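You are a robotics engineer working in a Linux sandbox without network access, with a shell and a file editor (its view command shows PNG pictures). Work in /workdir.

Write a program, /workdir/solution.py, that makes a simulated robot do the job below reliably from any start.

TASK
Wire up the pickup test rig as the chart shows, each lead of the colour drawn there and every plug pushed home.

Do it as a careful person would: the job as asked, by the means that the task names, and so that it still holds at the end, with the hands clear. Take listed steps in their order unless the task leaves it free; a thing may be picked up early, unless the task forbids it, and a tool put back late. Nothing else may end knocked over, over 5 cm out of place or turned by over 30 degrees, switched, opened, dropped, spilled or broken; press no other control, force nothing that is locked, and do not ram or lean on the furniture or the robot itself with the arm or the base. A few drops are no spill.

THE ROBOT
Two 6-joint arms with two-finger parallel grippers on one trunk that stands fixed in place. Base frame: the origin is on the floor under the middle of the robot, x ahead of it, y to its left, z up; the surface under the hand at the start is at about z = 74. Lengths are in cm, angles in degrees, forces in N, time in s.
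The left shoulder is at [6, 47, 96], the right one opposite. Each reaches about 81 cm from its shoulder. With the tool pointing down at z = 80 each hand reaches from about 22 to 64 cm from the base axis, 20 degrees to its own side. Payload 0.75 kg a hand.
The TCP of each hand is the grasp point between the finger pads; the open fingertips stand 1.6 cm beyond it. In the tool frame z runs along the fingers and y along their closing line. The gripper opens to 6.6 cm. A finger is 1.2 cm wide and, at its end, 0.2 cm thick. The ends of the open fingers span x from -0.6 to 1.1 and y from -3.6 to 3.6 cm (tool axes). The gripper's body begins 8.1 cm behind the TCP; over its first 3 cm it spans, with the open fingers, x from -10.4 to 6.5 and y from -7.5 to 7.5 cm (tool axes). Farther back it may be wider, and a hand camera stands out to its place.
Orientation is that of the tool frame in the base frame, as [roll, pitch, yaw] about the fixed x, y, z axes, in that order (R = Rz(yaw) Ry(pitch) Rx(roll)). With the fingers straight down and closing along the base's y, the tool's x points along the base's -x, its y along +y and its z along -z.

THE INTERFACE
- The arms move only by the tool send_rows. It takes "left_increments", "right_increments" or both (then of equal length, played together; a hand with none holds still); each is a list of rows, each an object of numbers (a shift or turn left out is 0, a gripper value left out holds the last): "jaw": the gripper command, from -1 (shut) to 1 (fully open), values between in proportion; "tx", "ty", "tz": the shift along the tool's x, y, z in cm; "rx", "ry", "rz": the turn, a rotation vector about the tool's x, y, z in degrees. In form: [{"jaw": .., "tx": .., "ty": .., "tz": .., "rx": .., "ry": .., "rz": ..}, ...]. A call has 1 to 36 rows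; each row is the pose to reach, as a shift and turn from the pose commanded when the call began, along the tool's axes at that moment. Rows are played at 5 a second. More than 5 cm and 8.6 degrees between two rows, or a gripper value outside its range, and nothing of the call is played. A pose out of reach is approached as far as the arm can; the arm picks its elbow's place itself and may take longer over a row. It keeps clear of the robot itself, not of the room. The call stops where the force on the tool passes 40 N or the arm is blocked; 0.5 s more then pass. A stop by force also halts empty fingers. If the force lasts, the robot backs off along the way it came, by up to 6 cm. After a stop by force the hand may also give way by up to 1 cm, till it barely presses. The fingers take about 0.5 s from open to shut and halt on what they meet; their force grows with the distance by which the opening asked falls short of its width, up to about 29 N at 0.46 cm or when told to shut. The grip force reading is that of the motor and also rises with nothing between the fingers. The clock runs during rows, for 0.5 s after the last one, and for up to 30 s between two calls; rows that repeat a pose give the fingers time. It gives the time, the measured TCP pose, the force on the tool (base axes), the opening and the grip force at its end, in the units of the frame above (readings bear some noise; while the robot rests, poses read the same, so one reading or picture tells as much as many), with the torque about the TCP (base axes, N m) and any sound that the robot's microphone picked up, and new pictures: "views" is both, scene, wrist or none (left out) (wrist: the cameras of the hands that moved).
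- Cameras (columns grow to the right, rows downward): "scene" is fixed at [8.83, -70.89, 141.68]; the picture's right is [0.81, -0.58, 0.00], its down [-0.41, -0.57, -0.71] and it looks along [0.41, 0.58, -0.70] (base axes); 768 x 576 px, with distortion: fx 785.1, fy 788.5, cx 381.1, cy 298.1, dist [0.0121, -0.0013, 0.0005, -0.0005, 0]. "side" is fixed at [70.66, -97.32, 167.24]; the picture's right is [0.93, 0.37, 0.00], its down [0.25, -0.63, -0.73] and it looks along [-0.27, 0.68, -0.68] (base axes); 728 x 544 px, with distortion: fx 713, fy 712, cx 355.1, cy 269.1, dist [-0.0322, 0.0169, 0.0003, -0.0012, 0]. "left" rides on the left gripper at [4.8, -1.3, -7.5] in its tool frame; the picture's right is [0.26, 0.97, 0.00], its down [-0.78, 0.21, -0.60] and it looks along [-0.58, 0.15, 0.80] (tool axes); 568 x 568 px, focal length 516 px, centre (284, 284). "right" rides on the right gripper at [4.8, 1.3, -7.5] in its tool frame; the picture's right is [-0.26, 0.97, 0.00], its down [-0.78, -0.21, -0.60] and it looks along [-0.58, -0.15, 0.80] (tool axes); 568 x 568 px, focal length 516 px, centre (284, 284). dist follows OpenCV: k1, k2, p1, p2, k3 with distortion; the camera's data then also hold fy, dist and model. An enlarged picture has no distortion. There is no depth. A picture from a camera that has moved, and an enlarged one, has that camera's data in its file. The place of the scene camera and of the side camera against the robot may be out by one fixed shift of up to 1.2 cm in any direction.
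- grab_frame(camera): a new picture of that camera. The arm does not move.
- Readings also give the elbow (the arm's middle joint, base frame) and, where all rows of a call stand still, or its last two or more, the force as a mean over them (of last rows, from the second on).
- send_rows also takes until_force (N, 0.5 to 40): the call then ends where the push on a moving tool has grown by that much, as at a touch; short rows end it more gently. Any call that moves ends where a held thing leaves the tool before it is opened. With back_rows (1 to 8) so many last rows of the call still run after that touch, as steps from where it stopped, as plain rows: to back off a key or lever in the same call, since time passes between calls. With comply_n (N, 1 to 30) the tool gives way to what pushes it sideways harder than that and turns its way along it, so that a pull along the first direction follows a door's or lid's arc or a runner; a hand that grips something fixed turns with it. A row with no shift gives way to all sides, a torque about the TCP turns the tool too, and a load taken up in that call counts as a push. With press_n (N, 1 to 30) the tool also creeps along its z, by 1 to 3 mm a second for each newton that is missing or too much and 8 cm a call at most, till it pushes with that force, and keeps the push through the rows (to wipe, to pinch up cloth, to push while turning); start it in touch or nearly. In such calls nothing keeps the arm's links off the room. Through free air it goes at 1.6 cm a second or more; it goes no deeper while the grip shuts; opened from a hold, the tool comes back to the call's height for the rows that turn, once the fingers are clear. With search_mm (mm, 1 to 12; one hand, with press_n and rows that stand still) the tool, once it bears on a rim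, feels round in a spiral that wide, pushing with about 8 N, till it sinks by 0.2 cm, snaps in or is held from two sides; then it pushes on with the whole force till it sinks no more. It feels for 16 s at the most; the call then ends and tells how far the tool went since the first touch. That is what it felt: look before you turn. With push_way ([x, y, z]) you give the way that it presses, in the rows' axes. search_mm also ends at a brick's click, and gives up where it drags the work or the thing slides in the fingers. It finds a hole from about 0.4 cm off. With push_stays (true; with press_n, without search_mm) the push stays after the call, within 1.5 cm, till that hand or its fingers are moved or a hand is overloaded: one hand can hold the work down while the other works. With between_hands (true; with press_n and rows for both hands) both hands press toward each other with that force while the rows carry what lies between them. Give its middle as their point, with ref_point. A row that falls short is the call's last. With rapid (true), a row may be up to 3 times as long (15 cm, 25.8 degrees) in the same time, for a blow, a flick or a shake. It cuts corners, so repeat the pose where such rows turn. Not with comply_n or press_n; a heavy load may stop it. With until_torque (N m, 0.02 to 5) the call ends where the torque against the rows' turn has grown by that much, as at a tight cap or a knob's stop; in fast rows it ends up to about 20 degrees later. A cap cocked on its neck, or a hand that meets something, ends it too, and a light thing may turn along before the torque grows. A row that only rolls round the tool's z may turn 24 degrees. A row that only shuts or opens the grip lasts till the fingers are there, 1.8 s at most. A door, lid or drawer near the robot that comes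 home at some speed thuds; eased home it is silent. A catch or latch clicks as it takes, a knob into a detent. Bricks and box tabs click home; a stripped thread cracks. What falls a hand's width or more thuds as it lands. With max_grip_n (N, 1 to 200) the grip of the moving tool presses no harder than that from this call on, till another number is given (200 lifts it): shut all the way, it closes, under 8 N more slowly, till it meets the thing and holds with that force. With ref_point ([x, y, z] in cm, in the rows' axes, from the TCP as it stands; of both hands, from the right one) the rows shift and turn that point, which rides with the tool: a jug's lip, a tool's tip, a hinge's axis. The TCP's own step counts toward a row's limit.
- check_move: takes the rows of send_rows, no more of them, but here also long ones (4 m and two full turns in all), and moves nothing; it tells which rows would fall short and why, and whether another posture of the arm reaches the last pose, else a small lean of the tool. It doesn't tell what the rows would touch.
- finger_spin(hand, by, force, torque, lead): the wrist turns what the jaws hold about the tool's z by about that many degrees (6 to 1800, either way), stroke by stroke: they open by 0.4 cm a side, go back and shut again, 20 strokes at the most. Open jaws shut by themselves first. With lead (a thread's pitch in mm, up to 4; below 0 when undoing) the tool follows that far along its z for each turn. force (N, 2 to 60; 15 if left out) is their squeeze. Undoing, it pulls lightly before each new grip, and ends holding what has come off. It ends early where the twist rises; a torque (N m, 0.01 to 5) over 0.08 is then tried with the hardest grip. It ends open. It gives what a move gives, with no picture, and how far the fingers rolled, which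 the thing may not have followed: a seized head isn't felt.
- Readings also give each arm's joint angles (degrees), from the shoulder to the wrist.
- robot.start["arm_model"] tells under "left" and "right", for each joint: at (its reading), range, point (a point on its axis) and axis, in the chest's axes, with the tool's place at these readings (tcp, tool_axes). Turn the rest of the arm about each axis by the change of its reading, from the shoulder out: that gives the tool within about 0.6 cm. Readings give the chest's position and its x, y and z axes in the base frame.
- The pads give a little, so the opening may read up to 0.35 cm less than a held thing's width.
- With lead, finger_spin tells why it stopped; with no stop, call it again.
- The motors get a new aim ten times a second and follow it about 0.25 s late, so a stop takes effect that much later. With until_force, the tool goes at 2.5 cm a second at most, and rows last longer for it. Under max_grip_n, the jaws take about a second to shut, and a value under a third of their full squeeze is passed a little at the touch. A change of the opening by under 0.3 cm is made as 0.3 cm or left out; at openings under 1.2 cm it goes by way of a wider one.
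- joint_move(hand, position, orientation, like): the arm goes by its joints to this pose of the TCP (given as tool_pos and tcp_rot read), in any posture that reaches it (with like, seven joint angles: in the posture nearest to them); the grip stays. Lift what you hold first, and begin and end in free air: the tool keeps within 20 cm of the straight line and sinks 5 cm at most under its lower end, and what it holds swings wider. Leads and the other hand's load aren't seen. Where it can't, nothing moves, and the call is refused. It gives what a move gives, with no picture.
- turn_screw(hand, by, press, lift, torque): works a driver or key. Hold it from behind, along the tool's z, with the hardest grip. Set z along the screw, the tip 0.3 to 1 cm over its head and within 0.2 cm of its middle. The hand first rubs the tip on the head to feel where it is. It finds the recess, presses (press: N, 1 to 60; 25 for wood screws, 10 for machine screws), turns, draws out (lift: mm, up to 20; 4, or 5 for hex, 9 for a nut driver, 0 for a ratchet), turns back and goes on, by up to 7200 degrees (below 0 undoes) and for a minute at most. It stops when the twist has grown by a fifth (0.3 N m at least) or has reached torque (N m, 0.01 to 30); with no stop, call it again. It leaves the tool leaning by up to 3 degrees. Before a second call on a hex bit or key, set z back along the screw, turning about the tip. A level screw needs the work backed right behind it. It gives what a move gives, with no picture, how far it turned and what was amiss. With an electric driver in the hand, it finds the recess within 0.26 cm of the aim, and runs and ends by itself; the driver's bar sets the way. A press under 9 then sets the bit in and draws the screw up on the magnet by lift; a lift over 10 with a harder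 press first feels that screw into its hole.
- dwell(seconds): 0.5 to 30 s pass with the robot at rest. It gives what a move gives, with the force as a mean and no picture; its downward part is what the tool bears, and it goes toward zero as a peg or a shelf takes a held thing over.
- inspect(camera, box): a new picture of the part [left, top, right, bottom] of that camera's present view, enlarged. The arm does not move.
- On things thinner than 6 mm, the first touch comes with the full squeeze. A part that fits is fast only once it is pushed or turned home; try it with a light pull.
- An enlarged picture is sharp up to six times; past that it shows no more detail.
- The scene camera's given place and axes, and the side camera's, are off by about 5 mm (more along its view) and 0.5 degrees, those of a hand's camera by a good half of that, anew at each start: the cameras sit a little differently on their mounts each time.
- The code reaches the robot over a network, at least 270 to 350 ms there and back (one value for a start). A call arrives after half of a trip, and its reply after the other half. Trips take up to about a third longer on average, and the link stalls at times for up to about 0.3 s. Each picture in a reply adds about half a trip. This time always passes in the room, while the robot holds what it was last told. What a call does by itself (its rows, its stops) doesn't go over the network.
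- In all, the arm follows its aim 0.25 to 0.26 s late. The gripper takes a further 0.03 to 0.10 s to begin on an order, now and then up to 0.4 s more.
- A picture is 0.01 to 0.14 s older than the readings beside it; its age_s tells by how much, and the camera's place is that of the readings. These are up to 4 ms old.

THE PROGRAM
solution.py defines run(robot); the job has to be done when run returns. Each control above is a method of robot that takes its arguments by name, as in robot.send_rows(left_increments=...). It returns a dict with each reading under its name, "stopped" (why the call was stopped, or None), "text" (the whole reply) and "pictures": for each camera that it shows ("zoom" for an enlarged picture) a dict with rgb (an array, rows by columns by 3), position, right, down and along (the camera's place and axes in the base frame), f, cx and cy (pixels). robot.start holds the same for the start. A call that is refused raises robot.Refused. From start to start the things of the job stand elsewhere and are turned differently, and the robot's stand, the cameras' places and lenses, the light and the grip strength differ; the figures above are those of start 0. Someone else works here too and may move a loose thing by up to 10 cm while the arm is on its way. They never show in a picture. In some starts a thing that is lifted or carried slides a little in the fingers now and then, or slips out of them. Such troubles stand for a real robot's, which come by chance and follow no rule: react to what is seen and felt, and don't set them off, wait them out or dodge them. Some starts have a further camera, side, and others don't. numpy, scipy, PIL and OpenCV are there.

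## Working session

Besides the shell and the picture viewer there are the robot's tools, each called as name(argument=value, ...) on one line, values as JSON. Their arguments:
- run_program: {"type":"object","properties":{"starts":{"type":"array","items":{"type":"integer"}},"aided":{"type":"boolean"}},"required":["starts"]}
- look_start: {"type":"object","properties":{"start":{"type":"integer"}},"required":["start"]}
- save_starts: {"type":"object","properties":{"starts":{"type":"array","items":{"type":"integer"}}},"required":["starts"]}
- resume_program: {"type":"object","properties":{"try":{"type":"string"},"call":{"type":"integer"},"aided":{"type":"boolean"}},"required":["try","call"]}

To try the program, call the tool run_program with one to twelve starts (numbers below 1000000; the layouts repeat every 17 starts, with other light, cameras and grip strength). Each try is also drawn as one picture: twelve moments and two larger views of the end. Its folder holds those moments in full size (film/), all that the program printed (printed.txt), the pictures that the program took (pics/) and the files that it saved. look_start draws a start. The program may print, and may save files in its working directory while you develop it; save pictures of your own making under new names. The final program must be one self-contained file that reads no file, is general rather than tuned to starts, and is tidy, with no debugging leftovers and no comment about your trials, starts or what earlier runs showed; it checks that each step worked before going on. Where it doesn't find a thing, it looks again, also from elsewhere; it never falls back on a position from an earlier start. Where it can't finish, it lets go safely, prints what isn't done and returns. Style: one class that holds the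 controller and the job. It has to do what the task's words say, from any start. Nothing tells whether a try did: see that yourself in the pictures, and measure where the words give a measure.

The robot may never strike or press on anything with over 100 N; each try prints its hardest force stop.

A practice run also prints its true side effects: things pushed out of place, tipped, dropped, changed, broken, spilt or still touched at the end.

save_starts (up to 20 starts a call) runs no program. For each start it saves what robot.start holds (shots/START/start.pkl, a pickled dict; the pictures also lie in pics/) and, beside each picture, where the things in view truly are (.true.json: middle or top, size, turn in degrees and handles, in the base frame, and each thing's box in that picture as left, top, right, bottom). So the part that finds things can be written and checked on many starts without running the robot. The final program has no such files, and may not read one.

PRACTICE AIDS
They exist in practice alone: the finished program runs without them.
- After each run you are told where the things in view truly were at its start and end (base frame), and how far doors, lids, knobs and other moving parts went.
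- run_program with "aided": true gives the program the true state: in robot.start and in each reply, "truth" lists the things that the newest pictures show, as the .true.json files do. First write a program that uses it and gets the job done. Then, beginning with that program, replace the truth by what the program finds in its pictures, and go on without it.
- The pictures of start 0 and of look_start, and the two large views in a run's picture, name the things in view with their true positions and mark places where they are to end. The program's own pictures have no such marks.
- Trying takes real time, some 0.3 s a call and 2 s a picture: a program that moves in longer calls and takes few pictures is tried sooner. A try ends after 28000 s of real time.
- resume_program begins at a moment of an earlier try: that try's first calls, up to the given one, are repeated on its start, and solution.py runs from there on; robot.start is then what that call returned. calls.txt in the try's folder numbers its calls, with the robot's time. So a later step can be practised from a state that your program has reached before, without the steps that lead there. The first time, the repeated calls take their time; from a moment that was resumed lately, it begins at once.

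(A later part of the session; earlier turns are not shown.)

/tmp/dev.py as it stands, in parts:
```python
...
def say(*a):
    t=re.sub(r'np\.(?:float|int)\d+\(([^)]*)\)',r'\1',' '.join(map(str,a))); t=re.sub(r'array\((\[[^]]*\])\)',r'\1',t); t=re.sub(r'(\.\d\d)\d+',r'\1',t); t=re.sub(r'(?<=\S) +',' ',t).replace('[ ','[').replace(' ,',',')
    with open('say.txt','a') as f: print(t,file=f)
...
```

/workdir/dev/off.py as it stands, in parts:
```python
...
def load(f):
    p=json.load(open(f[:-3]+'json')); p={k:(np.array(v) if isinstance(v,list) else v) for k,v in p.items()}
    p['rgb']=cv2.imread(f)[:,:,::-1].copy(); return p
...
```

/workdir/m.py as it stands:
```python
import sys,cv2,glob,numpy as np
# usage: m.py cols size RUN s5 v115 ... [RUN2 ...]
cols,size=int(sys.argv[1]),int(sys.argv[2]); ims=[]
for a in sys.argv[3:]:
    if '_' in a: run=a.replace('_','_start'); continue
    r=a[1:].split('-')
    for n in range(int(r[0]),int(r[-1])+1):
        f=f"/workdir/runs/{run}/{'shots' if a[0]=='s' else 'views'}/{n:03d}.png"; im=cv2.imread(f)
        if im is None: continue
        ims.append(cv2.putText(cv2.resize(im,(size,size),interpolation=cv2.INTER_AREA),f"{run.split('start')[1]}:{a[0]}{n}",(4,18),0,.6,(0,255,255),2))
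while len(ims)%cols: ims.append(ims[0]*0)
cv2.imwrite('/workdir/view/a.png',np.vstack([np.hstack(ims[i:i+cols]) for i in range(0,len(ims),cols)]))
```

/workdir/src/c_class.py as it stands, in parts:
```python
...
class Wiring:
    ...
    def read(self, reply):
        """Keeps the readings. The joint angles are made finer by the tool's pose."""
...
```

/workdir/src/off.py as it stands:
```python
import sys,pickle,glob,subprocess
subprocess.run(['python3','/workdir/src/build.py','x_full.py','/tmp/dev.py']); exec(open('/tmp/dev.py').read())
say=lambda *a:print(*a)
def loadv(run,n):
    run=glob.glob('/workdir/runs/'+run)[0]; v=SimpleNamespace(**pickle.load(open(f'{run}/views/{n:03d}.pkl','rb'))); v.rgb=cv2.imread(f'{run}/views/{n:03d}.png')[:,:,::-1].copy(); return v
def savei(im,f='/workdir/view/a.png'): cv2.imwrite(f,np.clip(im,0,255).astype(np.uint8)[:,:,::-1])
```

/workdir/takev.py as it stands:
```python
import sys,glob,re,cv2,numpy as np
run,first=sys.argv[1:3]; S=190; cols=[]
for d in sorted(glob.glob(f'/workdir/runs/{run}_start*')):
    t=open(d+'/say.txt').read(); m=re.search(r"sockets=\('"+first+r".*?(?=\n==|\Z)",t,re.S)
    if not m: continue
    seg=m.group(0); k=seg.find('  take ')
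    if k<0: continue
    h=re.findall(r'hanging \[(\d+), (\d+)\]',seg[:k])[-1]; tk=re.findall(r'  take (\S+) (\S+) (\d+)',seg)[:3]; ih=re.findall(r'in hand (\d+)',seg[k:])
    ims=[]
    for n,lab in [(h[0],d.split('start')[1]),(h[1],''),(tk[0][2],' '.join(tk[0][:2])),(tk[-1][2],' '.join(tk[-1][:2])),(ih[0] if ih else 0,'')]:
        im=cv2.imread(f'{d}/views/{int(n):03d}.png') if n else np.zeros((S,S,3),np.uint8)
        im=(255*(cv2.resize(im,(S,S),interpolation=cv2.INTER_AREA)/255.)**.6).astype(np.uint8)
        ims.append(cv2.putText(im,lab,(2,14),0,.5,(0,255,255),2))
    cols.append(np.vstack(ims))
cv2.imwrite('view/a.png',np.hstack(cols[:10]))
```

run_program(starts=[41,42,43,44,45,46,49,51,52,53,54,56], aided=true)

```text
start 41: the program ran to its end; ended at 485 s after 197 calls; force stops 0; side effects: none; picture: runs/038_start41/film.png
truly, at the start (base frame, cm): blue lead middle [67.1, 43.4, 74.3]; blue plug middle [70.0, 34.3, 74.6], turned 142.0 degrees; blue plug middle [66.1, 33.9, 74.6], turned 53.0 degrees; yellow lead middle [54.4, 39.9, 74.3]; yellow plug middle [58.9, 31.5, 74.6], turned 150.0 degrees; yellow plug middle [55.0, 30.3, 74.6], turned 156.0 degrees; red lead middle [51.8, 42.2, 74.5]; red plug middle [50.7, 32.9, 74.6], turned -174.0 degrees; red plug middle [47.0, 34.4, 74.6], turned 159.0 degrees; black lead middle [35.5, 44.9, 74.3]; black plug middle [41.4, 37.4, 74.6], turned 164.0 degrees; black plug middle [37.8, 35.6, 74.6], turned 145.0 degrees; green lead middle [68.1, -22.8, 74.3]; green plug middle [67.9, -13.3, 74.6], turned 61.0 degrees; green plug middle [64.1, -14.2, 74.6], turned 148.0 degrees; black lead middle [61.4, -23.9, 74.3]
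truly, at the end (base frame, cm): blue lead middle [67.1, 43.4, 74.3]; blue plug middle [70.0, 34.3, 74.6], turned 142.0 degrees; blue plug middle [66.1, 33.9, 74.6], turned 53.0 degrees; yellow lead middle [54.4, 39.9, 74.3]; yellow plug middle [58.9, 31.5, 74.6], turned 150.0 degrees; yellow plug middle [55.0, 30.3, 74.6], turned 156.0 degrees; red lead middle [51.8, 42.2, 74.5]; red plug middle [50.7, 32.9, 74.6], turned -174.0 degrees; red plug middle [47.0, 34.4, 74.6], turned 159.0 degrees; black lead middle [43.8, 15.4, 85.1]; black plug middle [40.3, 17.1, 79.3], turned 108.0 degrees; black plug middle [40.3, 10.9, 79.3], turned 98.0 degrees; green lead middle [68.1, -22.8, 74.3]; green plug middle [67.9, -13.3, 74.6], turned 61.0 degrees; green plug middle [64.1, -14.2, 74.6], turned 148.0 degrees; black lead middle [61.4, -23.9, 74.3]

start 42: the program ran to its end; ended at 462 s after 187 calls; force stops 0; side effects: none; picture: runs/038_start42/film.png
truly, at the start (base frame, cm): blue lead middle [56.1, 32.7, 74.3]; blue plug middle [56.0, 23.2, 74.6], turned 123.0 degrees; blue plug middle [52.1, 24.0, 74.6], turned 34.0 degrees; yellow lead middle [45.4, 34.1, 74.3]; yellow plug middle [47.1, 24.7, 74.6], turned 112.0 degrees; yellow plug middle [43.1, 24.8, 74.6], turned 121.0 degrees; red lead middle [36.0, 30.4, 74.3]; red plug middle [38.8, 21.6, 74.6], turned 145.0 degrees; red plug middle [34.8, 21.2, 74.6], turned 141.0 degrees; black lead middle [25.4, 33.2, 74.3]; black plug middle [28.8, 24.3, 74.6], turned 147.0 degrees; black plug middle [24.9, 23.7, 74.6], turned 128.0 degrees; green lead middle [58.6, -32.2, 74.3]; green plug middle [55.0, -23.4, 74.6], turned 82.0 degrees; green plug middle [51.7, -25.6, 74.6],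 turned 170.0 degrees; black lead middle [45.3, -33.5, 74.3]
truly, at the end (base frame, cm): blue lead middle [56.1, 32.7, 74.3]; blue plug middle [56.0, 23.2, 74.6], turned 123.0 degrees; blue plug middle [52.1, 24.0, 74.6], turned 34.0 degrees; yellow lead middle [45.4, 34.1, 74.3]; yellow plug middle [47.1, 24.7, 74.6], turned 112.0 degrees; yellow plug middle [43.1, 24.8, 74.6], turned 121.0 degrees; red lead middle [36.0, 30.4, 74.3]; red plug middle [38.8, 21.6, 74.6], turned 145.0 degrees; red plug middle [34.8, 21.2, 74.6], turned 141.0 degrees; black lead middle [28.7, 7.1, 85.4]; black plug middle [30.3, 0.9, 79.3], turned 85.0 degrees; black plug middle [30.3, 7.1, 79.3], turned 24.0 degrees; green lead middle [58.6, -32.2, 74.3]; green plug middle [55.0, -23.4, 74.6], turned 82.0 degrees; green plug middle [51.7, -25.6, 74.6], turned 170.0 degrees; black lead middle [45.3, -33.5, 74.3]

start 43: the program ran to its end; ended at 477 s after 195 calls; force stops 0; side effects: none; picture: runs/038_start43/film.png
truly, at the start (base frame, cm): blue lead middle [64.9, 30.2, 74.3]; blue plug middle [67.3, 21.0, 74.6], turned 138.0 degrees; blue plug middle [63.3, 20.8, 74.6], turned 50.0 degrees; yellow lead middle [58.0, 34.4, 74.3]; yellow plug middle [58.4, 24.9, 74.6], turned 105.0 degrees; yellow plug middle [54.4, 25.6, 74.6], turned 114.0 degrees; red lead middle [45.1, 33.1, 74.3]; red plug middle [48.3, 24.4, 74.6], turned 148.0 degrees; red plug middle [44.3, 23.8, 74.6], turned 144.0 degrees; black lead middle [34.6, 29.5, 74.3]; black plug middle [36.8, 20.2, 74.6], turned 139.0 degrees; black plug middle [32.8, 20.2, 74.6], turned 121.0 degrees; green lead middle [60.7, -39.7, 74.3]; green plug middle [59.9, -30.6, 74.6], turned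 40.0 degrees; green plug middle [56.0, -31.3, 74.6], turned 127.0 degrees; black lead middle [50.2, -33.8, 74.3]
truly, at the end (base frame, cm): blue lead middle [64.9, 30.2, 74.3]; blue plug middle [67.3, 21.0, 74.6], turned 138.0 degrees; blue plug middle [63.3, 20.8, 74.6], turned 50.0 degrees; yellow lead middle [58.0, 34.4, 74.3]; yellow plug middle [58.4, 24.9, 74.6], turned 105.0 degrees; yellow plug middle [54.4, 25.6, 74.6], turned 114.0 degrees; red lead middle [45.1, 33.1, 74.3]; red plug middle [48.3, 24.4, 74.6], turned 148.0 degrees; red plug middle [44.3, 23.8, 74.6], turned 144.0 degrees; black lead middle [38.5, 6.8, 85.6]; black plug middle [40.3, 0.9, 79.3], turned 90.0 degrees; black plug middle [40.3, 7.1, 79.3], turned 27.0 degrees; green lead middle [60.7, -39.7, 74.3]; green plug middle [59.9, -30.6, 74.6], turned 40.0 degrees; green plug middle [56.0, -31.3, 74.6], turned 127.0 degrees; black lead middle [38.8, -10.0, 85.4]

start 44: the program ran to its end; ended at 673 s after 269 calls; force stops 0; side effects: none; picture: runs/038_start44/film.png
truly, at the start (base frame, cm): blue lead middle [64.9, 39.2, 74.3]; blue plug middle [63.0, 29.9, 74.6], turned -10.0 degrees; blue plug middle [61.8, 30.8, 74.6], turned 158.0 degrees; yellow lead middle [54.3, 35.3, 74.3]; yellow plug middle [52.4, 26.1, 74.6], turned 30.0 degrees; yellow plug middle [48.8, 27.4, 74.6], turned 20.0 degrees; red lead middle [44.0, 37.1, 74.3]; red plug middle [44.4, 27.8, 74.6], turned 130.0 degrees; red plug middle [40.4, 28.5, 74.6], turned 126.0 degrees; black lead middle [33.8, 38.3, 74.3]; black plug middle [33.8, 28.7, 74.6], turned 126.0 degrees; black plug middle [29.9, 29.6, 74.6], turned 107.0 degrees; green lead middle [57.4, -32.0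, 74.3]; green plug middle [60.1, -22.8, 74.6], turned 44.0 degrees; green plug middle [56.1, -22.5, 74.6], turned 131.0 degrees; black lead middle [47.7, -30.7, 74.3]
truly, at the end (base frame, cm): blue lead middle [64.9, 39.2, 74.3]; blue plug middle [63.0, 29.9, 74.6], turned -10.0 degrees; blue plug middle [61.8, 30.8, 74.6], turned 158.0 degrees; yellow lead middle [54.3, 35.3, 74.3]; yellow plug middle [52.4, 26.1, 74.6], turned 30.0 degrees; yellow plug middle [48.8, 27.4, 74.6], turned 20.0 degrees; red lead middle [44.0, 37.1, 74.3]; red plug middle [44.4, 27.8, 74.6], turned 130.0 degrees; red plug middle [40.4, 28.5, 74.6], turned 126.0 degrees; black lead middle [33.5, 12.3, 84.5]; black plug middle [35.3, 5.9, 79.3], turned 11.0 degrees; black plug middle [35.3, 12.1, 79.3], turned 35.0 degrees; green lead middle [57.4, -32.0, 74.3]; green plug middle [60.1, -22.8, 74.6], turned 44.0 degrees; green plug middle [56.1, -22.5, 74.6], turned 131.0 degrees; black lead middle [34.9, -4.2, 85.1]
black lead: the plug does not go into tone out

start 45: the program ran to its end; ended at 497 s after 199 calls; force stops 0; side effects: none; picture: runs/038_start45/film.png
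truly, at the start (base frame, cm): blue lead middle [72.2, 29.6, 74.3]; blue plug middle [68.4, 20.8, 74.6], turned 101.0 degrees; blue plug middle [65.2, 23.1, 74.6], turned 12.0 degrees; yellow lead middle [56.2, 34.8, 74.3]; yellow plug middle [59.7, 25.9, 74.6], turned 124.0 degrees; yellow plug middle [55.8, 25.3, 74.6], turned 132.0 degrees; red lead middle [46.7, 33.2, 74.3]; red plug middle [51.3, 25.2, 74.6], turned 158.0 degrees; red plug middle [47.5, 23.9, 74.6], turned 154.0 degrees; black lead middle [39.2, 31.1, 74.3]; black plug middle [38.8, 21.6, 74.6], turned 124.0 degrees; black plug middle [34.9, 22.6, 74.6], turned 107.0 degrees; green lead middle [65.3, -37.2, 74.3]; green plug middle [62.7, -28.0, 74.6], turned 76.0 degrees; green plug middle [59.2, -29.9, 74.6], turned 163.0 degrees; black lead middle [53.2, -33.7, 74.3]
truly, at the end (base frame, cm): blue lead middle [72.2, 29.6, 74.3]; blue plug middle [68.4, 20.8, 74.6], turned 101.0 degrees; blue plug middle [65.2, 23.1, 74.6], turned 12.0 degrees; yellow lead middle [56.2, 34.8, 74.3]; yellow plug middle [59.7, 25.9, 74.6], turned 124.0 degrees; yellow plug middle [55.8, 25.3, 74.6], turned 132.0 degrees; red lead middle [46.7, 33.2, 74.3]; red plug middle [51.3, 25.2, 74.6], turned 158.0 degrees; red plug middle [47.5, 23.9, 74.6], turned 154.0 degrees; black lead middle [41.4, 7.5, 83.4]; black plug middle [40.3, 7.1, 79.3], turned -169.0 degrees; black plug middle [40.3, 0.9, 79.3], turned 96.0 degrees; green lead middle [65.3, -37.2, 74.3]; green plug middle [62.7, -28.0, 74.6], turned 76.0 degrees; green plug middle [59.2, -29.9, 74.6], turned 163.0 degrees; black lead middle [39.0, -10.1, 85.4]

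start 46: the program ran to its end; ended at 499 s after 197 calls; force stops 0; side effects: none; picture: runs/038_start46/film.png
truly, at the start (base frame, cm): blue lead middle [73.4, 41.3, 74.3]; blue plug middle [70.4, 32.3, 74.6], turned 105.0 degrees; blue plug middle [66.9, 34.3, 74.6], turned 16.0 degrees; yellow lead middle [61.4, 42.2, 74.3]; yellow plug middle [58.7, 33.0, 74.6], turned 86.0 degrees; yellow plug middle [55.2, 34.9, 74.6], turned 95.0 degrees; red lead middle [46.8, 44.3, 74.3]; red plug middle [50.2, 35.6, 74.6], turned 149.0 degrees; red plug middle [46.2, 35.0, 74.6], turned 145.0 degrees; black lead middle [35.1, 44.6, 74.3]; black plug middle [38.3, 35.6, 74.6], turned 146.0 degrees; black plug middle [34.4, 35.0, 74.6], turned 127.0 degrees; green lead middle [59.3, -29.1, 74.3]; green plug middle [63.0, -20.3, 74.6], turned 37.0 degrees; green plug middle [59.1, -19.6, 74.6], turned 124.0 degrees; black lead middle [50.6, -24.2, 74.3]
truly, at the end (base frame, cm): blue lead middle [73.4, 41.3, 74.3]; blue plug middle [70.4, 32.3, 74.6], turned 105.0 degrees; blue plug middle [66.9, 34.3, 74.6], turned 16.0 degrees; yellow lead middle [61.4, 42.2, 74.3]; yellow plug middle [58.7, 33.0, 74.6], turned 86.0 degrees; yellow plug middle [55.2, 34.9, 74.6], turned 95.0 degrees; red lead middle [46.8, 44.3, 74.3]; red plug middle [50.2, 35.6, 74.6], turned 149.0 degrees; red plug middle [46.2, 35.0, 74.6], turned 145.0 degrees; black lead middle [38.2, 16.9, 85.2]; black plug middle [40.3, 10.9, 79.3], turned 99.0 degrees; black plug middle [40.3, 17.1, 79.3], turned 19.0 degrees; green lead middle [59.3, -29.1, 74.3]; green plug middle [63.0, -20.3, 74.6], turned 37.0 degrees; green plug middle [59.1, -19.6, 74.6], turned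 124.0 degrees; black lead middle [39.0, -0.1, 85.0]

start 49: the program ran to its end; ended at 492 s after 195 calls; force stops 0; side effects: none; picture: runs/038_start49/film.png
truly, at the start (base frame, cm): blue lead middle [63.3, 40.7, 74.3]; blue plug middle [68.6, 32.8, 74.6], turned 158.0 degrees; blue plug middle [64.9, 31.3, 74.6], turned 69.0 degrees; yellow lead middle [54.4, 41.6, 74.3]; yellow plug middle [57.0, 32.4, 74.6], turned 121.0 degrees; yellow plug middle [53.0, 32.2, 74.6], turned 128.0 degrees; red lead middle [47.7, 40.9, 74.3]; red plug middle [48.5, 31.7, 74.6], turned 133.0 degrees; red plug middle [44.6, 32.1, 74.6], turned 129.0 degrees; black lead middle [36.3, 42.6, 74.3]; black plug middle [37.7, 33.1, 74.6], turned 134.0 degrees; black plug middle [33.7, 33.4, 74.6], turned 116.0 degrees; green lead middle [61.4, -26.0, 74.3]; green plug middle [65.0, -17.2, 74.6], turned 38.0 degrees; green plug middle [61.0, -16.5, 74.6], turned 126.0 degrees; black lead middle [47.6, -22.5, 74.4]
truly, at the end (base frame, cm): blue lead middle [63.3, 40.7, 74.3]; blue plug middle [68.6, 32.8, 74.6], turned 158.0 degrees; blue plug middle [64.9, 31.3, 74.6], turned 69.0 degrees; yellow lead middle [54.4, 41.6, 74.3]; yellow plug middle [57.0, 32.4, 74.6], turned 121.0 degrees; yellow plug middle [53.0, 32.2, 74.6], turned 128.0 degrees; red lead middle [47.7, 40.9, 74.3]; red plug middle [48.5, 31.7, 74.6], turned 133.0 degrees; red plug middle [44.6, 32.1, 74.6], turned 129.0 degrees; black lead middle [38.3, 16.5, 85.9]; black plug middle [40.3, 10.9, 79.3], turned 101.0 degrees; black plug middle [40.3, 17.1, 79.3], turned 40.0 degrees; green lead middle [61.4, -26.0, 74.3]; green plug middle [65.0, -17.2, 74.6], turned 38.0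 degrees; green plug middle [61.0, -16.5, 74.6], turned 126.0 degrees; black lead middle [39.6, 0.3, 83.6]

start 51: the program ran to its end; ended at 476 s after 195 calls; force stops 0; side effects: none; picture: runs/038_start51/film.png
truly, at the start (base frame, cm): blue lead middle [56.1, 25.7, 74.3]; blue plug middle [57.3, 16.3, 74.6], turned 131.0 degrees; blue plug middle [53.3, 16.6, 74.6], turned 42.0 degrees; yellow lead middle [49.8, 27.4, 74.3]; yellow plug middle [48.3, 18.0, 74.6], turned 95.0 degrees; yellow plug middle [44.5, 19.4, 74.6], turned 102.0 degrees; red lead middle [38.0, 26.2, 74.3]; red plug middle [38.4, 16.9, 74.6], turned 130.0 degrees; red plug middle [34.5, 17.6, 74.6], turned 126.0 degrees; black lead middle [24.3, 25.5, 74.3]; black plug middle [26.7, 16.2, 74.6], turned 141.0 degrees; black plug middle [22.7, 16.1, 74.6], turned 122.0 degrees; green lead middle [58.6, -40.0, 74.3]; green plug middle [54.9, -31.2, 74.6], turned 82.0 degrees; green plug middle [51.7, -33.5, 74.6], turned 170.0 degrees; black lead middle [44.2, -41.9, 74.3]
truly, at the end (base frame, cm): blue lead middle [56.1, 25.7, 74.3]; blue plug middle [57.3, 16.3, 74.6], turned 131.0 degrees; blue plug middle [53.3, 16.6, 74.6], turned 42.0 degrees; yellow lead middle [49.8, 27.4, 74.3]; yellow plug middle [48.3, 18.0, 74.6], turned 95.0 degrees; yellow plug middle [44.5, 19.4, 74.6], turned 102.0 degrees; red lead middle [38.0, 26.2, 74.3]; red plug middle [38.4, 16.9, 74.6], turned 130.0 degrees; red plug middle [34.5, 17.6, 74.6], turned 126.0 degrees; black lead middle [28.1, 1.0, 86.7]; black plug middle [30.3, -4.1, 79.3], turned 84.0 degrees; black plug middle [30.3, 2.1, 79.3], turned 71.0 degrees; green lead middle [58.6, -40.0, 74.3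]; green plug middle [54.9, -31.2, 74.6], turned 82.0 degrees; green plug middle [51.7, -33.5, 74.6], turned 170.0 degrees; black lead middle [28.7, -13.6, 87.2]

start 52: the program ran to its end; ended at 501 s after 200 calls; force stops 0; side effects: none; picture: runs/038_start52/film.png
truly, at the start (base frame, cm): blue lead middle [57.3, 31.0, 74.3]; blue plug middle [56.3, 21.5, 74.6], turned 118.0 degrees; blue plug middle [52.5, 22.7, 74.6], turned 29.0 degrees; yellow lead middle [43.5, 31.1, 74.3]; yellow plug middle [47.7, 22.5, 74.6], turned 104.0 degrees; yellow plug middle [43.8, 21.6, 74.6], turned 75.0 degrees; red lead middle [40.1, 35.1, 74.4]; red plug middle [40.1, 26.0, 74.6], turned -171.0 degrees; red plug middle [36.0, 26.6, 74.6], turned 161.0 degrees; black lead middle [26.1, 33.8, 74.3]; black plug middle [27.6, 24.3, 74.6], turned 135.0 degrees; black plug middle [23.6, 24.5, 74.6], turned 117.0 degrees; green lead middle [52.3, -34.1, 74.3]; green plug middle [53.3, -24.6, 74.6], turned 54.0 degrees; green plug middle [49.3, -25.0, 74.6], turned 141.0 degrees; black lead middle [39.6, -37.0, 74.3]
truly, at the end (base frame, cm): blue lead middle [57.3, 31.0, 74.3]; blue plug middle [56.3, 21.5, 74.6], turned 118.0 degrees; blue plug middle [52.5, 22.7, 74.6], turned 29.0 degrees; yellow lead middle [43.5, 31.1, 74.3]; yellow plug middle [47.7, 22.5, 74.6], turned 104.0 degrees; yellow plug middle [43.8, 21.6, 74.6], turned 75.0 degrees; red lead middle [40.1, 35.1, 74.4]; red plug middle [40.1, 26.0, 74.6], turned -171.0 degrees; red plug middle [36.0, 26.6, 74.6], turned 161.0 degrees; black lead middle [28.4, 7.0, 85.6]; black plug middle [30.3, 0.9, 79.3], turned 87.0 degrees; black plug middle [30.3, 7.1, 79.5], turned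 34.0 degrees; green lead middle [52.3, -34.1, 74.3]; green plug middle [53.3, -24.6, 74.6], turned 54.0 degrees; green plug middle [49.3, -25.0, 74.6], turned 141.0 degrees; black lead middle [29.4, -9.2, 85.2]

start 53: the program ran to its end; ended at 486 s after 195 calls; force stops 0; side effects: none; picture: runs/038_start53/film.png
truly, at the start (base frame, cm): blue lead middle [68.8, 31.9, 74.3]; blue plug middle [71.6, 22.8, 74.6], turned 141.0 degrees; blue plug middle [67.7, 22.4, 74.6], turned 52.0 degrees; yellow lead middle [55.7, 32.7, 74.3]; yellow plug middle [56.8, 22.7, 74.6], turned 35.0 degrees; yellow plug middle [52.3, 24.2, 74.6], turned 132.0 degrees; red lead middle [48.3, 30.3, 74.3]; red plug middle [49.7, 21.4, 74.6], turned 144.0 degrees; red plug middle [45.6, 21.1, 74.6], turned 31.0 degrees; black lead middle [34.4, 31.6, 74.3]; black plug middle [36.9, 22.4, 74.6], turned 142.0 degrees; black plug middle [33.0, 22.1, 74.6], turned 123.0 degrees; green lead middle [61.7, -37.1, 74.3]; green plug middle [62.3, -27.6, 74.6], turned 56.0 degrees; green plug middle [58.4, -28.2, 74.6], turned 144.0 degrees; black lead middle [50.8, -34.9, 74.3]
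truly, at the end (base frame, cm): blue lead middle [68.8, 31.9, 74.3]; blue plug middle [71.6, 22.8, 74.6], turned 141.0 degrees; blue plug middle [67.7, 22.4, 74.6], turned 52.0 degrees; yellow lead middle [55.7, 32.7, 74.3]; yellow plug middle [56.8, 22.7, 74.6], turned 35.0 degrees; yellow plug middle [52.3, 24.2, 74.6], turned 132.0 degrees; red lead middle [48.3, 30.3, 74.3]; red plug middle [49.7, 21.4, 74.6], turned 144.0 degrees; red plug middle [45.6, 21.1, 74.6], turned 31.0 degrees; black lead middle [39.6, 7.1, 85.2]; black plug middle [40.3, 0.9, 79.3], turned 96.0 degrees; black plug middle [40.3, 7.1, 79.3], turned -23.0 degrees; green lead middle [61.7, -37.1, 74.3]; green plug middle [62.3, -27.6, 74.6], turned 56.0 degrees; green plug middle [58.4, -28.2, 74.6], turned 144.0 degrees; black lead middle [39.6, -9.0, 85.0]

start 54: the program ran to its end; ended at 503 s after 200 calls; force stops 0; side effects: none; picture: runs/038_start54/film.png
truly, at the start (base frame, cm): blue lead middle [58.0, 44.0, 74.3]; blue plug middle [59.9, 34.7, 74.6], turned 135.0 degrees; blue plug middle [55.9, 34.7, 74.6], turned 46.0 degrees; yellow lead middle [50.4, 47.4, 74.3]; yellow plug middle [52.2, 38.1, 74.6], turned 112.0 degrees; yellow plug middle [48.2, 38.1, 74.6], turned 131.0 degrees; red lead middle [44.7, 44.2, 74.3]; red plug middle [44.2, 35.0, 74.6], turned 125.0 degrees; red plug middle [40.3, 36.0, 74.6], turned 121.0 degrees; black lead middle [35.3, 49.2, 74.3]; black plug middle [35.1, 39.7, 74.6], turned 125.0 degrees; black plug middle [31.2, 40.6, 74.6], turned 106.0 degrees; green lead middle [53.3, -20.3, 74.5]; green plug middle [58.6, -12.5, 74.6], turned -35.0 degrees; green plug middle [55.0, -10.8, 74.6], turned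 -30.0 degrees; black lead middle [52.5, -17.9, 74.4]
truly, at the end (base frame, cm): blue lead middle [58.0, 44.0, 74.3]; blue plug middle [59.9, 34.7, 74.6], turned 135.0 degrees; blue plug middle [55.9, 34.7, 74.6], turned 46.0 degrees; yellow lead middle [50.4, 47.4, 74.3]; yellow plug middle [52.2, 38.1, 74.6], turned 112.0 degrees; yellow plug middle [48.2, 38.1, 74.6], turned 131.0 degrees; red lead middle [44.7, 44.2, 74.3]; red plug middle [44.2, 35.0, 74.6], turned 125.0 degrees; red plug middle [40.3, 36.0, 74.6], turned 121.0 degrees; black lead middle [38.7, 20.8, 84.5]; black plug middle [35.3, 22.1, 79.3], turned 112.0 degrees; black plug middle [35.3, 15.9, 79.3], turned 107.0 degrees; green lead middle [53.1, -14.0, 74.4]; green plug middle [61.8, -14.7, 74.8], turned 159.0 degrees; green plug middle [62.3, -12.6, 74.6], turned 54.0 degrees; black lead middle [33.9, 5.0, 85.3]

start 56: the program ran to its end; ended at 474 s after 189 calls; force stops 0; side effects: none; picture: runs/038_start56/film.png
truly, at the start (base frame, cm): blue lead middle [66.2, 35.0, 74.3]; blue plug middle [66.1, 25.5, 74.6], turned 123.0 degrees; blue plug middle [62.2, 26.4, 74.6], turned 34.0 degrees; yellow lead middle [56.1, 29.5, 74.3]; yellow plug middle [58.6, 20.3, 74.6], turned 121.0 degrees; yellow plug middle [54.6, 20.0, 74.6], turned 128.0 degrees; red lead middle [50.2, 33.9, 74.3]; red plug middle [49.6, 24.6, 74.6], turned 124.0 degrees; red plug middle [45.7, 25.8, 74.6], turned 120.0 degrees; black lead middle [37.7, 34.6, 74.3]; black plug middle [41.5, 25.8, 74.6], turned 149.0 degrees; black plug middle [37.5, 25.1, 74.6], turned 130.0 degrees; green lead middle [60.8, -36.4, 74.3]; green plug middle [63.2, -27.1, 74.6], turned 45.0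 degrees; green plug middle [59.2, -27.0, 74.6], turned 133.0 degrees; black lead middle [48.4, -33.6, 74.3]
truly, at the end (base frame, cm): blue lead middle [66.2, 35.0, 74.3]; blue plug middle [66.1, 25.5, 74.6], turned 123.0 degrees; blue plug middle [62.2, 26.4, 74.6], turned 34.0 degrees; yellow lead middle [56.1, 29.5, 74.3]; yellow plug middle [58.6, 20.3, 74.6], turned 121.0 degrees; yellow plug middle [54.6, 20.0, 74.6], turned 128.0 degrees; red lead middle [50.2, 33.9, 74.3]; red plug middle [49.6, 24.6, 74.6], turned 124.0 degrees; red plug middle [45.7, 25.8, 74.6], turned 120.0 degrees; black lead middle [44.0, 5.0, 85.1]; black plug middle [40.3, 7.1, 79.3], turned 93.0 degrees; black plug middle [40.3, 0.9, 79.3], turned 95.0 degrees; green lead middle [60.8, -36.4, 74.3]; green plug middle [63.2, -27.1, 74.6], turned 45.0 degrees; green plug middle [59.2, -27.0, 74.6], turned 133.0 degrees; black lead middle [39.9, -9.2, 85.1]
```

```bash
cd /workdir; head -1 runs/038_start41/say.txt; for d in runs/038_start*; do echo -n "${d: -2} "; grep -h "variant\|  take " $d/say.txt | sed 's/  variant//; s/  take//' | awk '/\(/{printf " |%s",$0;next}{printf " %s:%s",$1,$2}'; echo; done; sed -n '/approach amp in/,/==/p' runs/038_start52/say.txt | cut -c1-150; sed -n '/approach selector middle/,/==/p' runs/037_start56/say.txt | cut -c1-150; python3 take.py 038
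```

```text
/workdir/runs/038_start41
41  | (5, 4, 20) 90.0 -30:1.1 | (5, 4, 20) -90.0 -30:1.24 15:1.17
42  | (6, 0, 40) 110.0 -30:1.21 15:1.22 | (6, 0, 40) -110.0 -30:1.1
43  | (9, 0, 20) 90.0 -30:1.22 15:1.13 | (9, 0, 20) -90.0 -30:1.22 15:1.11
44  -30:1.14 | (5, 4, 20) 90.0 -30:1.23 15:1.23 | (5, 4, 20) -90.0 -30:1.26 15:1.26
45  | (6, 0, 40) 110.0 -30:1.1 | (6, 0, 40) -110.0 -30:1.22 15:1.19
46  | (9, 0, 20) 90.0 -30:1.25 15:1.14 | (9, 0, 20) -90.0 -30:1.25 15:1.09
49  | (9, 0, 20) 90.0 -30:1.2 15:1.23 | (9, 0, 20) -90.0 -30:1.17
51  | (6, 0, 40) 110.0 -30:1.13 | (6, 0, 40) -110.0 -30:1.13
52  | (9, 0, 20) 90.0 -30:1.22 15:1.24 | (9, 0, 20) -90.0 -30:1.23 15:1.14
53  | (5, 4, 20) 90.0 -30:1.24 15:1.2 | (5, 4, 20) -90.0 -30:1.24 15:1.2
54  | (6, 0, 40) 100.0 -30:1.15 | (6, 0, 40) -110.0 -30:1.2 15:1.18
56  | (5, 4, 20) 90.0 -30:1.12 | (5, 4, 20) -90.0 -30:1.22 15:1.26
  approach amp in -83.06 49.86
  carried [0.01 -0. -0. ] [[-2.2, 2.1, 2.3]]
  in hand 39 [-0.45 -0.05 1.05] was [-0.41 -0. 1.08] tilt 47.25 50.0 0.75
  dry 40 [-0.06 -0.01 -0.19] hole [-0.03 0.02 -0.05] 1.16 q [43.59 21.2 127.03 109.82 26.9 -131.8 ] bias [0.37 -0.52 -0.19 0.13 -0.84 0.5 ]
  ref 41 stroke err [0.18 0.22 -0.05] hole [0.04 0.02 -0.1 ]
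  try [0. 0.] got [-0.03 0.03 -0.32]
   press 6.0 tilt 45.57 [-0. 0.01 -0.45] F [-6.78 -2.99 9.6 ] 1.24
   shift 2 42
   press 9.0 tilt 45.57 [-0.04 0. -0.74] F [-7.32 -2.51 13.3 ] 1.23
   shift 2 43
   press 12.0 tilt 45.57 [-0.06 0.02 -0.95] F [-8.32 -3.88 14.8 ] 1.23
   press 15.0 tilt 45.57 [-0.06 0.02 -1.12] F [-6.84 -3.38 18.5 ] 1.24
   press 17.0 tilt 48.07 [-0.1 0.01 -1.41] F [-6.41 -3.95 21.5 ] 1.24
   TEXT ['heard: snap']
   press 18.0 tilt 45.57 [-0.12 -0.01 -1.4 ] F [-15.51 -6.91 30.1 ] 1.23
   press 12.0 tilt 45.57 [-0.12 -0.01 -1.39] F [-15.61 -6.19 24.7 ] 1.23
  shot 2
== namespace(colour='black', sockets=('tone in', 'volume out'), side='right', worker='right', helper='left', carried=False, askew=False, tried=[]) t 2
  approach selector middle -77.87 50.47
  carried [-0.07 0.19 -0.02] [[2.6, -2.2, 0.3]]
  in hand 38 [-0.36 -0.02 0.78] was [-0.35 0. 0.79] tilt 49.74 50.0 0.74
  dry 39 [-0.04 0.05 0.09] hole [-0. -0.05 -0. ] 0.99 q [37.66 51.73 67.37 60.12 34.51 -86.29] bias [0.14 0.18 -0.25 0.04 -0.12 -0.04]
  ref 40 stroke err [0.12 -0.04 -0.06] hole [0.15 0.01 -0.06]
  try [0. 0.] got [0.01 -0.01 -0.06]
  try [-0.04 -0. ] got [0.12 -0.02 -0.01]
  try [-0.08 -0. ] got [-0.12 -0.01 -0.41]
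   press 6.0 tilt 49.51 [-0.01 -0.03 -0.68] F [-1.41 0.13 6.1 ] 1.09
   shift 0 41
   press 12.0 tilt 49.51 [-0.02 0. -1. ] F [-6.39 -1.75 15.3 ] 1.09
   TEXT ['heard: snap']
   press 15.0 tilt 49.51 [-0.03 -0.01 -1.27] F [-2.02 0.59 16.4 ] 1.09
   press 12.0 tilt 49.51 [-0.02 -0. -1.27] F [-11.46 -4.02 18.2 ] 1.09
  shot 1
== namespace(colour='blue', sockets=('neck pickup', 'selector neck'), side='left', worker='left', helper='right', carried=False, askew=False, tried=[]
tone out |-30:1.10 |-30:1.21 15:1.22 |-30:1.22 15:1.13 |-30:1.14 |-30:1.23 15:1.23 |-30:1.10 |-30:1.25 15:1.14 |-30:1.20 15:1.23 |-30:1.13 |-30:1.22 15:1.24 |-30:1.24 15:1.20 |-30:1.15 |-30:1.12
    gap |2.6 |2.1 2.1 |1.9 1.7 |15.7 |1.7 1.6 |2.0 |2.1 1.9 |2.0 2.0 |2.0 |2.3 2.6 |2.1 1.9 |2.2 |2.6
    tip [-4.5 -0.5 -3.5] [2.9 1.3 0.9] tilts [72. 53.]
tone in |-30:1.24 15:1.17 |-30:1.10 |-30:1.22 15:1.11 |-30:1.26 15:1.26 |-30:1.22 15:1.19 |-30:1.25 15:1.09 |-30:1.17 |-30:1.13 |-30:1.23 15:1.14 |-30:1.24 15:1.20 |-30:1.20 15:1.18 |-30:1.22 15:1.26
    gap |2.8 2.5 |2.1 |2.2 2.2 |2.0 1.8 |2.1 2.2 |1.9 2.0 |2.1 |2.1 |2.1 2.2 |2.2 2.1 |2.2 2.0 |1.8 1.7
    tip [-3.9  0.2 -3.7] [0.2 0.5 0.3] tilts [71. 50.]
```

```bash
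cd /workdir; sed -n '/approach tone out/,/FAIL/p' runs/038_start44/say.txt | cut -c1-150 | head -50; sed -n '/approach tone out/,/==/p' runs/037_start44/say.txt | cut -c1-150 | head -22
```

```text
  approach tone out -84.12 49.92
  carried [0.07 0.19 -0. ] [[0.0, 0.0, 1.9], [1.8, -0.1, 2.4]]
  in hand 28 [0.45 0.04 1.44] was [0.27 0. 1.29] tilt 51.62 50.0 0.76
  dry 29 [0.13 -0.1 0.13] hole [0.39 0.91 0.72] 0.41 q [38.94 26.49 117.1 100.83 32.71 -130.78] bias [-0.03 -0.16 -0.07 -0.24 -0.13 0.28]
  ref 30 stroke err [0.08 -0.03 -0.24] hole [0.83 1.76 -0.22]
  try [0. 0.] got [0.14 0.13 -0.01]
  try [0. 0.] got [0.05 0.02 0. ]
  try [-0.08 0. ] got [-0.01 0.01 -0.03]
  try [-0.12 -0. ] got [-0.08 0.03 -0.03]
  try [0.12 -0.04] got [0.11 -0.08 -0.01]
  try [-0.16 -0.04] got [-0.16 0.03 -0.01]
  NO ENTRY
  in hand 33 [0.42 0.02 1.41] was [0.45 0.04 1.44] tilt 52.40 51.62 0.77
  dry 34 [0.01 -0.04 0.21] hole [0.38 0.96 0.72] 0.38 q [38.61 26.52 117.27 101.12 33.31 -131.89] bias [-0.09 0. -0.14 -0.31 -0.2 1. ]
  ref 35 stroke err [0.1 0.11 -0.04] hole [-0.26 0.85 -0.21]
  try [0. 0.] got [0.05 0.05 -0. ]
  try [-0.04 -0. ] got [-0.07 -0.12 -0.01]
  try [-0.04 -0. ] got [-0.05 0.06 0. ]
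  try [0.08 -0.04] got [0.11 -0.02 -0.02]
  try [-0.16 -0. ] got [-0.14 0.07 0.01]
  try [-0.12 -0.04] got [-0.08 -0.07 -0.02]
  NO ENTRY
  in hand 38 [0.4 -0.01 1.39] was [0.42 0.02 1.41] tilt 54.02 52.40 0.76
  dry 39 [0.1 -0.06 0.15] hole [0.37 0.98 0.76] 0.37 q [38.31 27.17 118.09 105.96 34.81 -136.17] bias [-0.03 -0.06 -0.25 0.26 -0.13 -0.08]
  ref 40 stroke err [0.28 0.19 -0.01] hole [0.21 0.95 -0.18]
  try [0. 0.] got [0.13 0.06 -0.01]
  try [-0.04 -0. ] got [-0.04 0.05 -0.02]
  try [-0.04 -0.04] got [-0.02 0.02 -0.01]
  try [-0.08 -0.04] got [-0.1 0.03 0. ]
  try [0.08 -0.04] got [0.16 -0.02 0.01]
  try [-0.04 -0.08] got [-0.11 -0.09 -0.03]
  NO ENTRY
FAIL the plug does not go into tone out call 94 [1.08, 0.15]
  approach tone out -84.12 49.92
  carried [0.33 -0.09 0.24] [[-2.5, 2.7, 1.2], [1.6, 0.2, 2.3]]
  in hand 51 [-0.05 -0.02 0.95] was [-0.01 -0. 0.99] tilt 49.31 50.0 0.76
  dry 52 [-0.04 0.06 0.21] hole [-0.03 -0.01 -0.06] 1.19 q [39.27 26.88 116.13 97. 30.82 -127. ] bias [0.05 -0.21 -0. -0.13 0.03 -0.05]
  ref 53 stroke err [0.06 -0.08 -0.07] hole [0.1 -0. -0.13]
  try [0. 0.] got [-0.05 0.03 -0.34]
   press 6.0 tilt 48.03 [-0.02 -0.01 -0.45] F [-3.25 -0.11 7.6 ] 1.14
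   shift 0 54
   press 9.0 tilt 48.03 [-0.08 0.02 -0.79] F [-3.67 -2.17 7.7 ] 1.11
   shift 0 55
   press 12.0 tilt 48.03 [-0.08 0.01 -0.95] F [-5.7 -2.87 16.2 ] 1.11
   TEXT ['heard: snap']
   press 15.0 tilt 48.03 [-0.11 0.02 -1.38] F [-2.14 -0.78 15.4 ] 1.11
   press 12.0 tilt 48.03 [-0.08 0.03 -1.38] F [-9.24 -2.83 18.7 ] 1.11
 step black ['tone out'] [] None cord call 140 t 385.6
  variant (5, 4, 20) 90.0
  hanging [57, 58] [([0.03, -0.03, 0.42], [-0.01, 0.02, -1. ], 0.77), ([0.48, -1.07, 1.02], [0.52, -0.82, -0.24], 0.48)]
  approach tone out -84.03 50.00
  carried [-0.29 0.14 0.01] [[1.3, 0.6, 0.9], [0.9, 1.3, 1.1]]
  in hand 110 [0.32 -0.01 1.4 ] was [0.2 0. 1.3] tilt 51.62 50.0 0.76
  dry 111 [0.21 0.03 0.21] hole [0.41 1.08 0.79] 0.36 q [38.72 26.68 117.01 101.1 32.92 -131.3 ] bias [-0.09 -0.04 -0.09 -0.29 0.12 0.3 ]
  ref 112 stroke err [0.17 0.08 -0.01] hole [0.86 2.05 -0.13]
  try [0. 0.] got [-0. 0.03 -0.01]
  try [0. 0.] got [-0.05 -0.08 -0.01]
  try [0.08 -0. ] got [0.2 0.02 -0.01]
  try [-0.08 0. ] got [-0.09 -0.02 -0.01]
  try [0.08 -0. ] got [0.13 -0.05 -0.02]
  try [-0.16 0.04] got [-0.1 0.02 -0.01]
  NO ENTRY
  in hand 115 [0.32 -0.01 1.4 ] was [0.32 -0.01 1.4 ] tilt 52.05 51.62 0.76
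  dry 116 [0.11 0.05 0.05] hole [0.02 0.04 0.04] 0.82 q [38.5 26.97 116.8 100.23 33.34 -131.38] bias [-0.07 0.02 0.07 -0.03 0.11 0.25]
  ref 117 stroke err [0.01 -0.13 -0.2 ] hole [0.22 0.06 -0.16]
  try [0. 0.] got [-0.08 0.02 -0.43]
   press 6.0 tilt 50.66 [-0.02 -0.02 -0.65] F [-2.05 -0.8 6.6 ] 1.11
   shift 0 118
   press 12.0 tilt 50.66 [-0.03 -0. -0.86] F [-2.55 -1.43 13. ] 1.11
   TEXT ['heard: snap']
   press 15.0 tilt 50.66 [-0.11 -0.01 -1.36] F [-1.5 0.13 13.9 ] 1.08
   press 12.0 tilt 50.66 [-0.1 -0.01 -1.39] F [-9.41 -4.62 19.7 ] 1.08
```

```bash
cd /workdir; python3 m.py 5 384 038_44 v28-30 v34 v39 037_44 v111 v116 038_52 v43 s1-2
```

```text
(no output)
```

View /workdir/view/a.png

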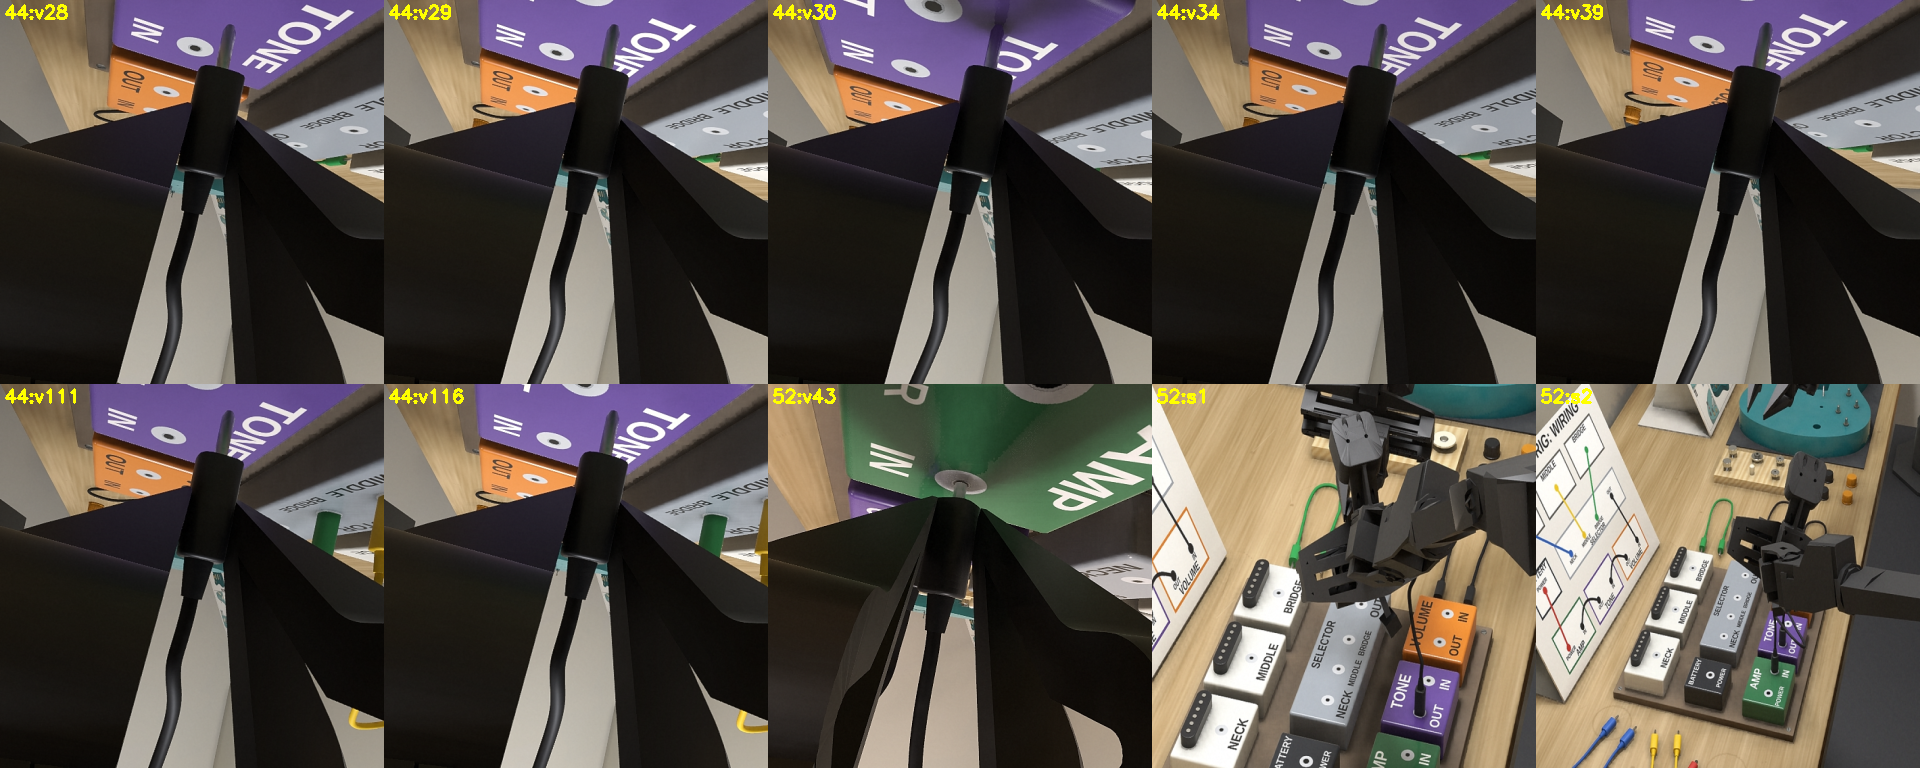

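```bash
cd /workdir; cat > /tmp/g.py <<'E'
import glob,re,pickle,numpy as np,collections
H=[]
for d in glob.glob('runs/03[4678]_start*'):
    for m in re.finditer(r'  dry \d+ \[.*?\] hole \[(.*?)\] (\S+)',open(d+'/say.txt').read()): H.append([*map(float,m.group(1).split()),float(m.group(2))])
H=np.array(H); n=np.linalg.norm(H[:,:3],axis=1)
for lo,hi in((0,.35),(.35,.5),(.5,.65),(.65,.8),(.8,9)):
    k=(H[:,3]>lo)&(H[:,3]<=hi); print(lo,hi,k.sum(),np.percentile(n[k],[50,90,99,100]).round(2) if k.any() else '')
log=pickle.load(open('runs/037_start42/log.pkl','rb')); t=[o['truth'] for n,k,o in log if o.get('truth')][-1]; print([x for x in t if 'plug' in str(x)][:1])
W=[]
for d in glob.glob('runs/03[678]_start*'):
    t=open(d+'/say.txt').read()
    for seg in t.split('  approach ')[1:]:
        m=re.search(r'in hand \d+ \[(.*?)\] was \[(.*?)\] tilt (\S+)',seg.split('\n step')[0])
        if m:
            p=np.array(m.group(1).split(),float); w=np.array(m.group(2).split(),float); a=np.radians(float(m.group(3))); ax=np.array([np.sin(a),0,np.cos(a)])
            W.append([(np.array([.88,0,1.65])-p)@ax,(np.array([.88,0,1.65])-w)@np.array([.766,0,.643]),seg.split()[0] in('middle','neck','bridge','tone','battery') or seg.startswith('selector out')])
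W=np.array(W)
for f in(1,0): print('first' if f else 'second',np.percentile(W[W[:,2]==f,:2],[0,5,25,50,75,95,99,100],axis=0).T.round(2))
E
python3 /tmp/g.py; python3 takev.py 038 "tone out"
```

```text
0 0.35 23 [0.   0.   1.27 1.33]
0.35 0.5 10 [1.27 1.48 1.64 1.65]
0.5 0.65 5 [0.08 0.4  0.51 0.52]
0.65 0.8 3 [0.12 0.35 0.4  0.41]
0.8 9 561 [0.05 0.13 0.33 1.43]
[{'name': 'blue plug', 'centre': [51.7, 9.5, 79.3], 'size': [1.2, 1.2, 5.0], 'yaw': 104.0, 'tilt': 0, 'foot_top_z': [76.8, 81.8]}]
first [[0.02 0.3  0.48 0.61 0.79 1.03 1.27 1.32]
 [0.54 0.62 0.67 0.71 0.75 1.02 1.22 1.36]]
second [[-0.01  0.43  0.7   0.81  0.93  1.16  1.27  1.51]
 [ 0.6   0.67  0.88  0.93  0.99  1.12  1.29  1.5 ]]
```

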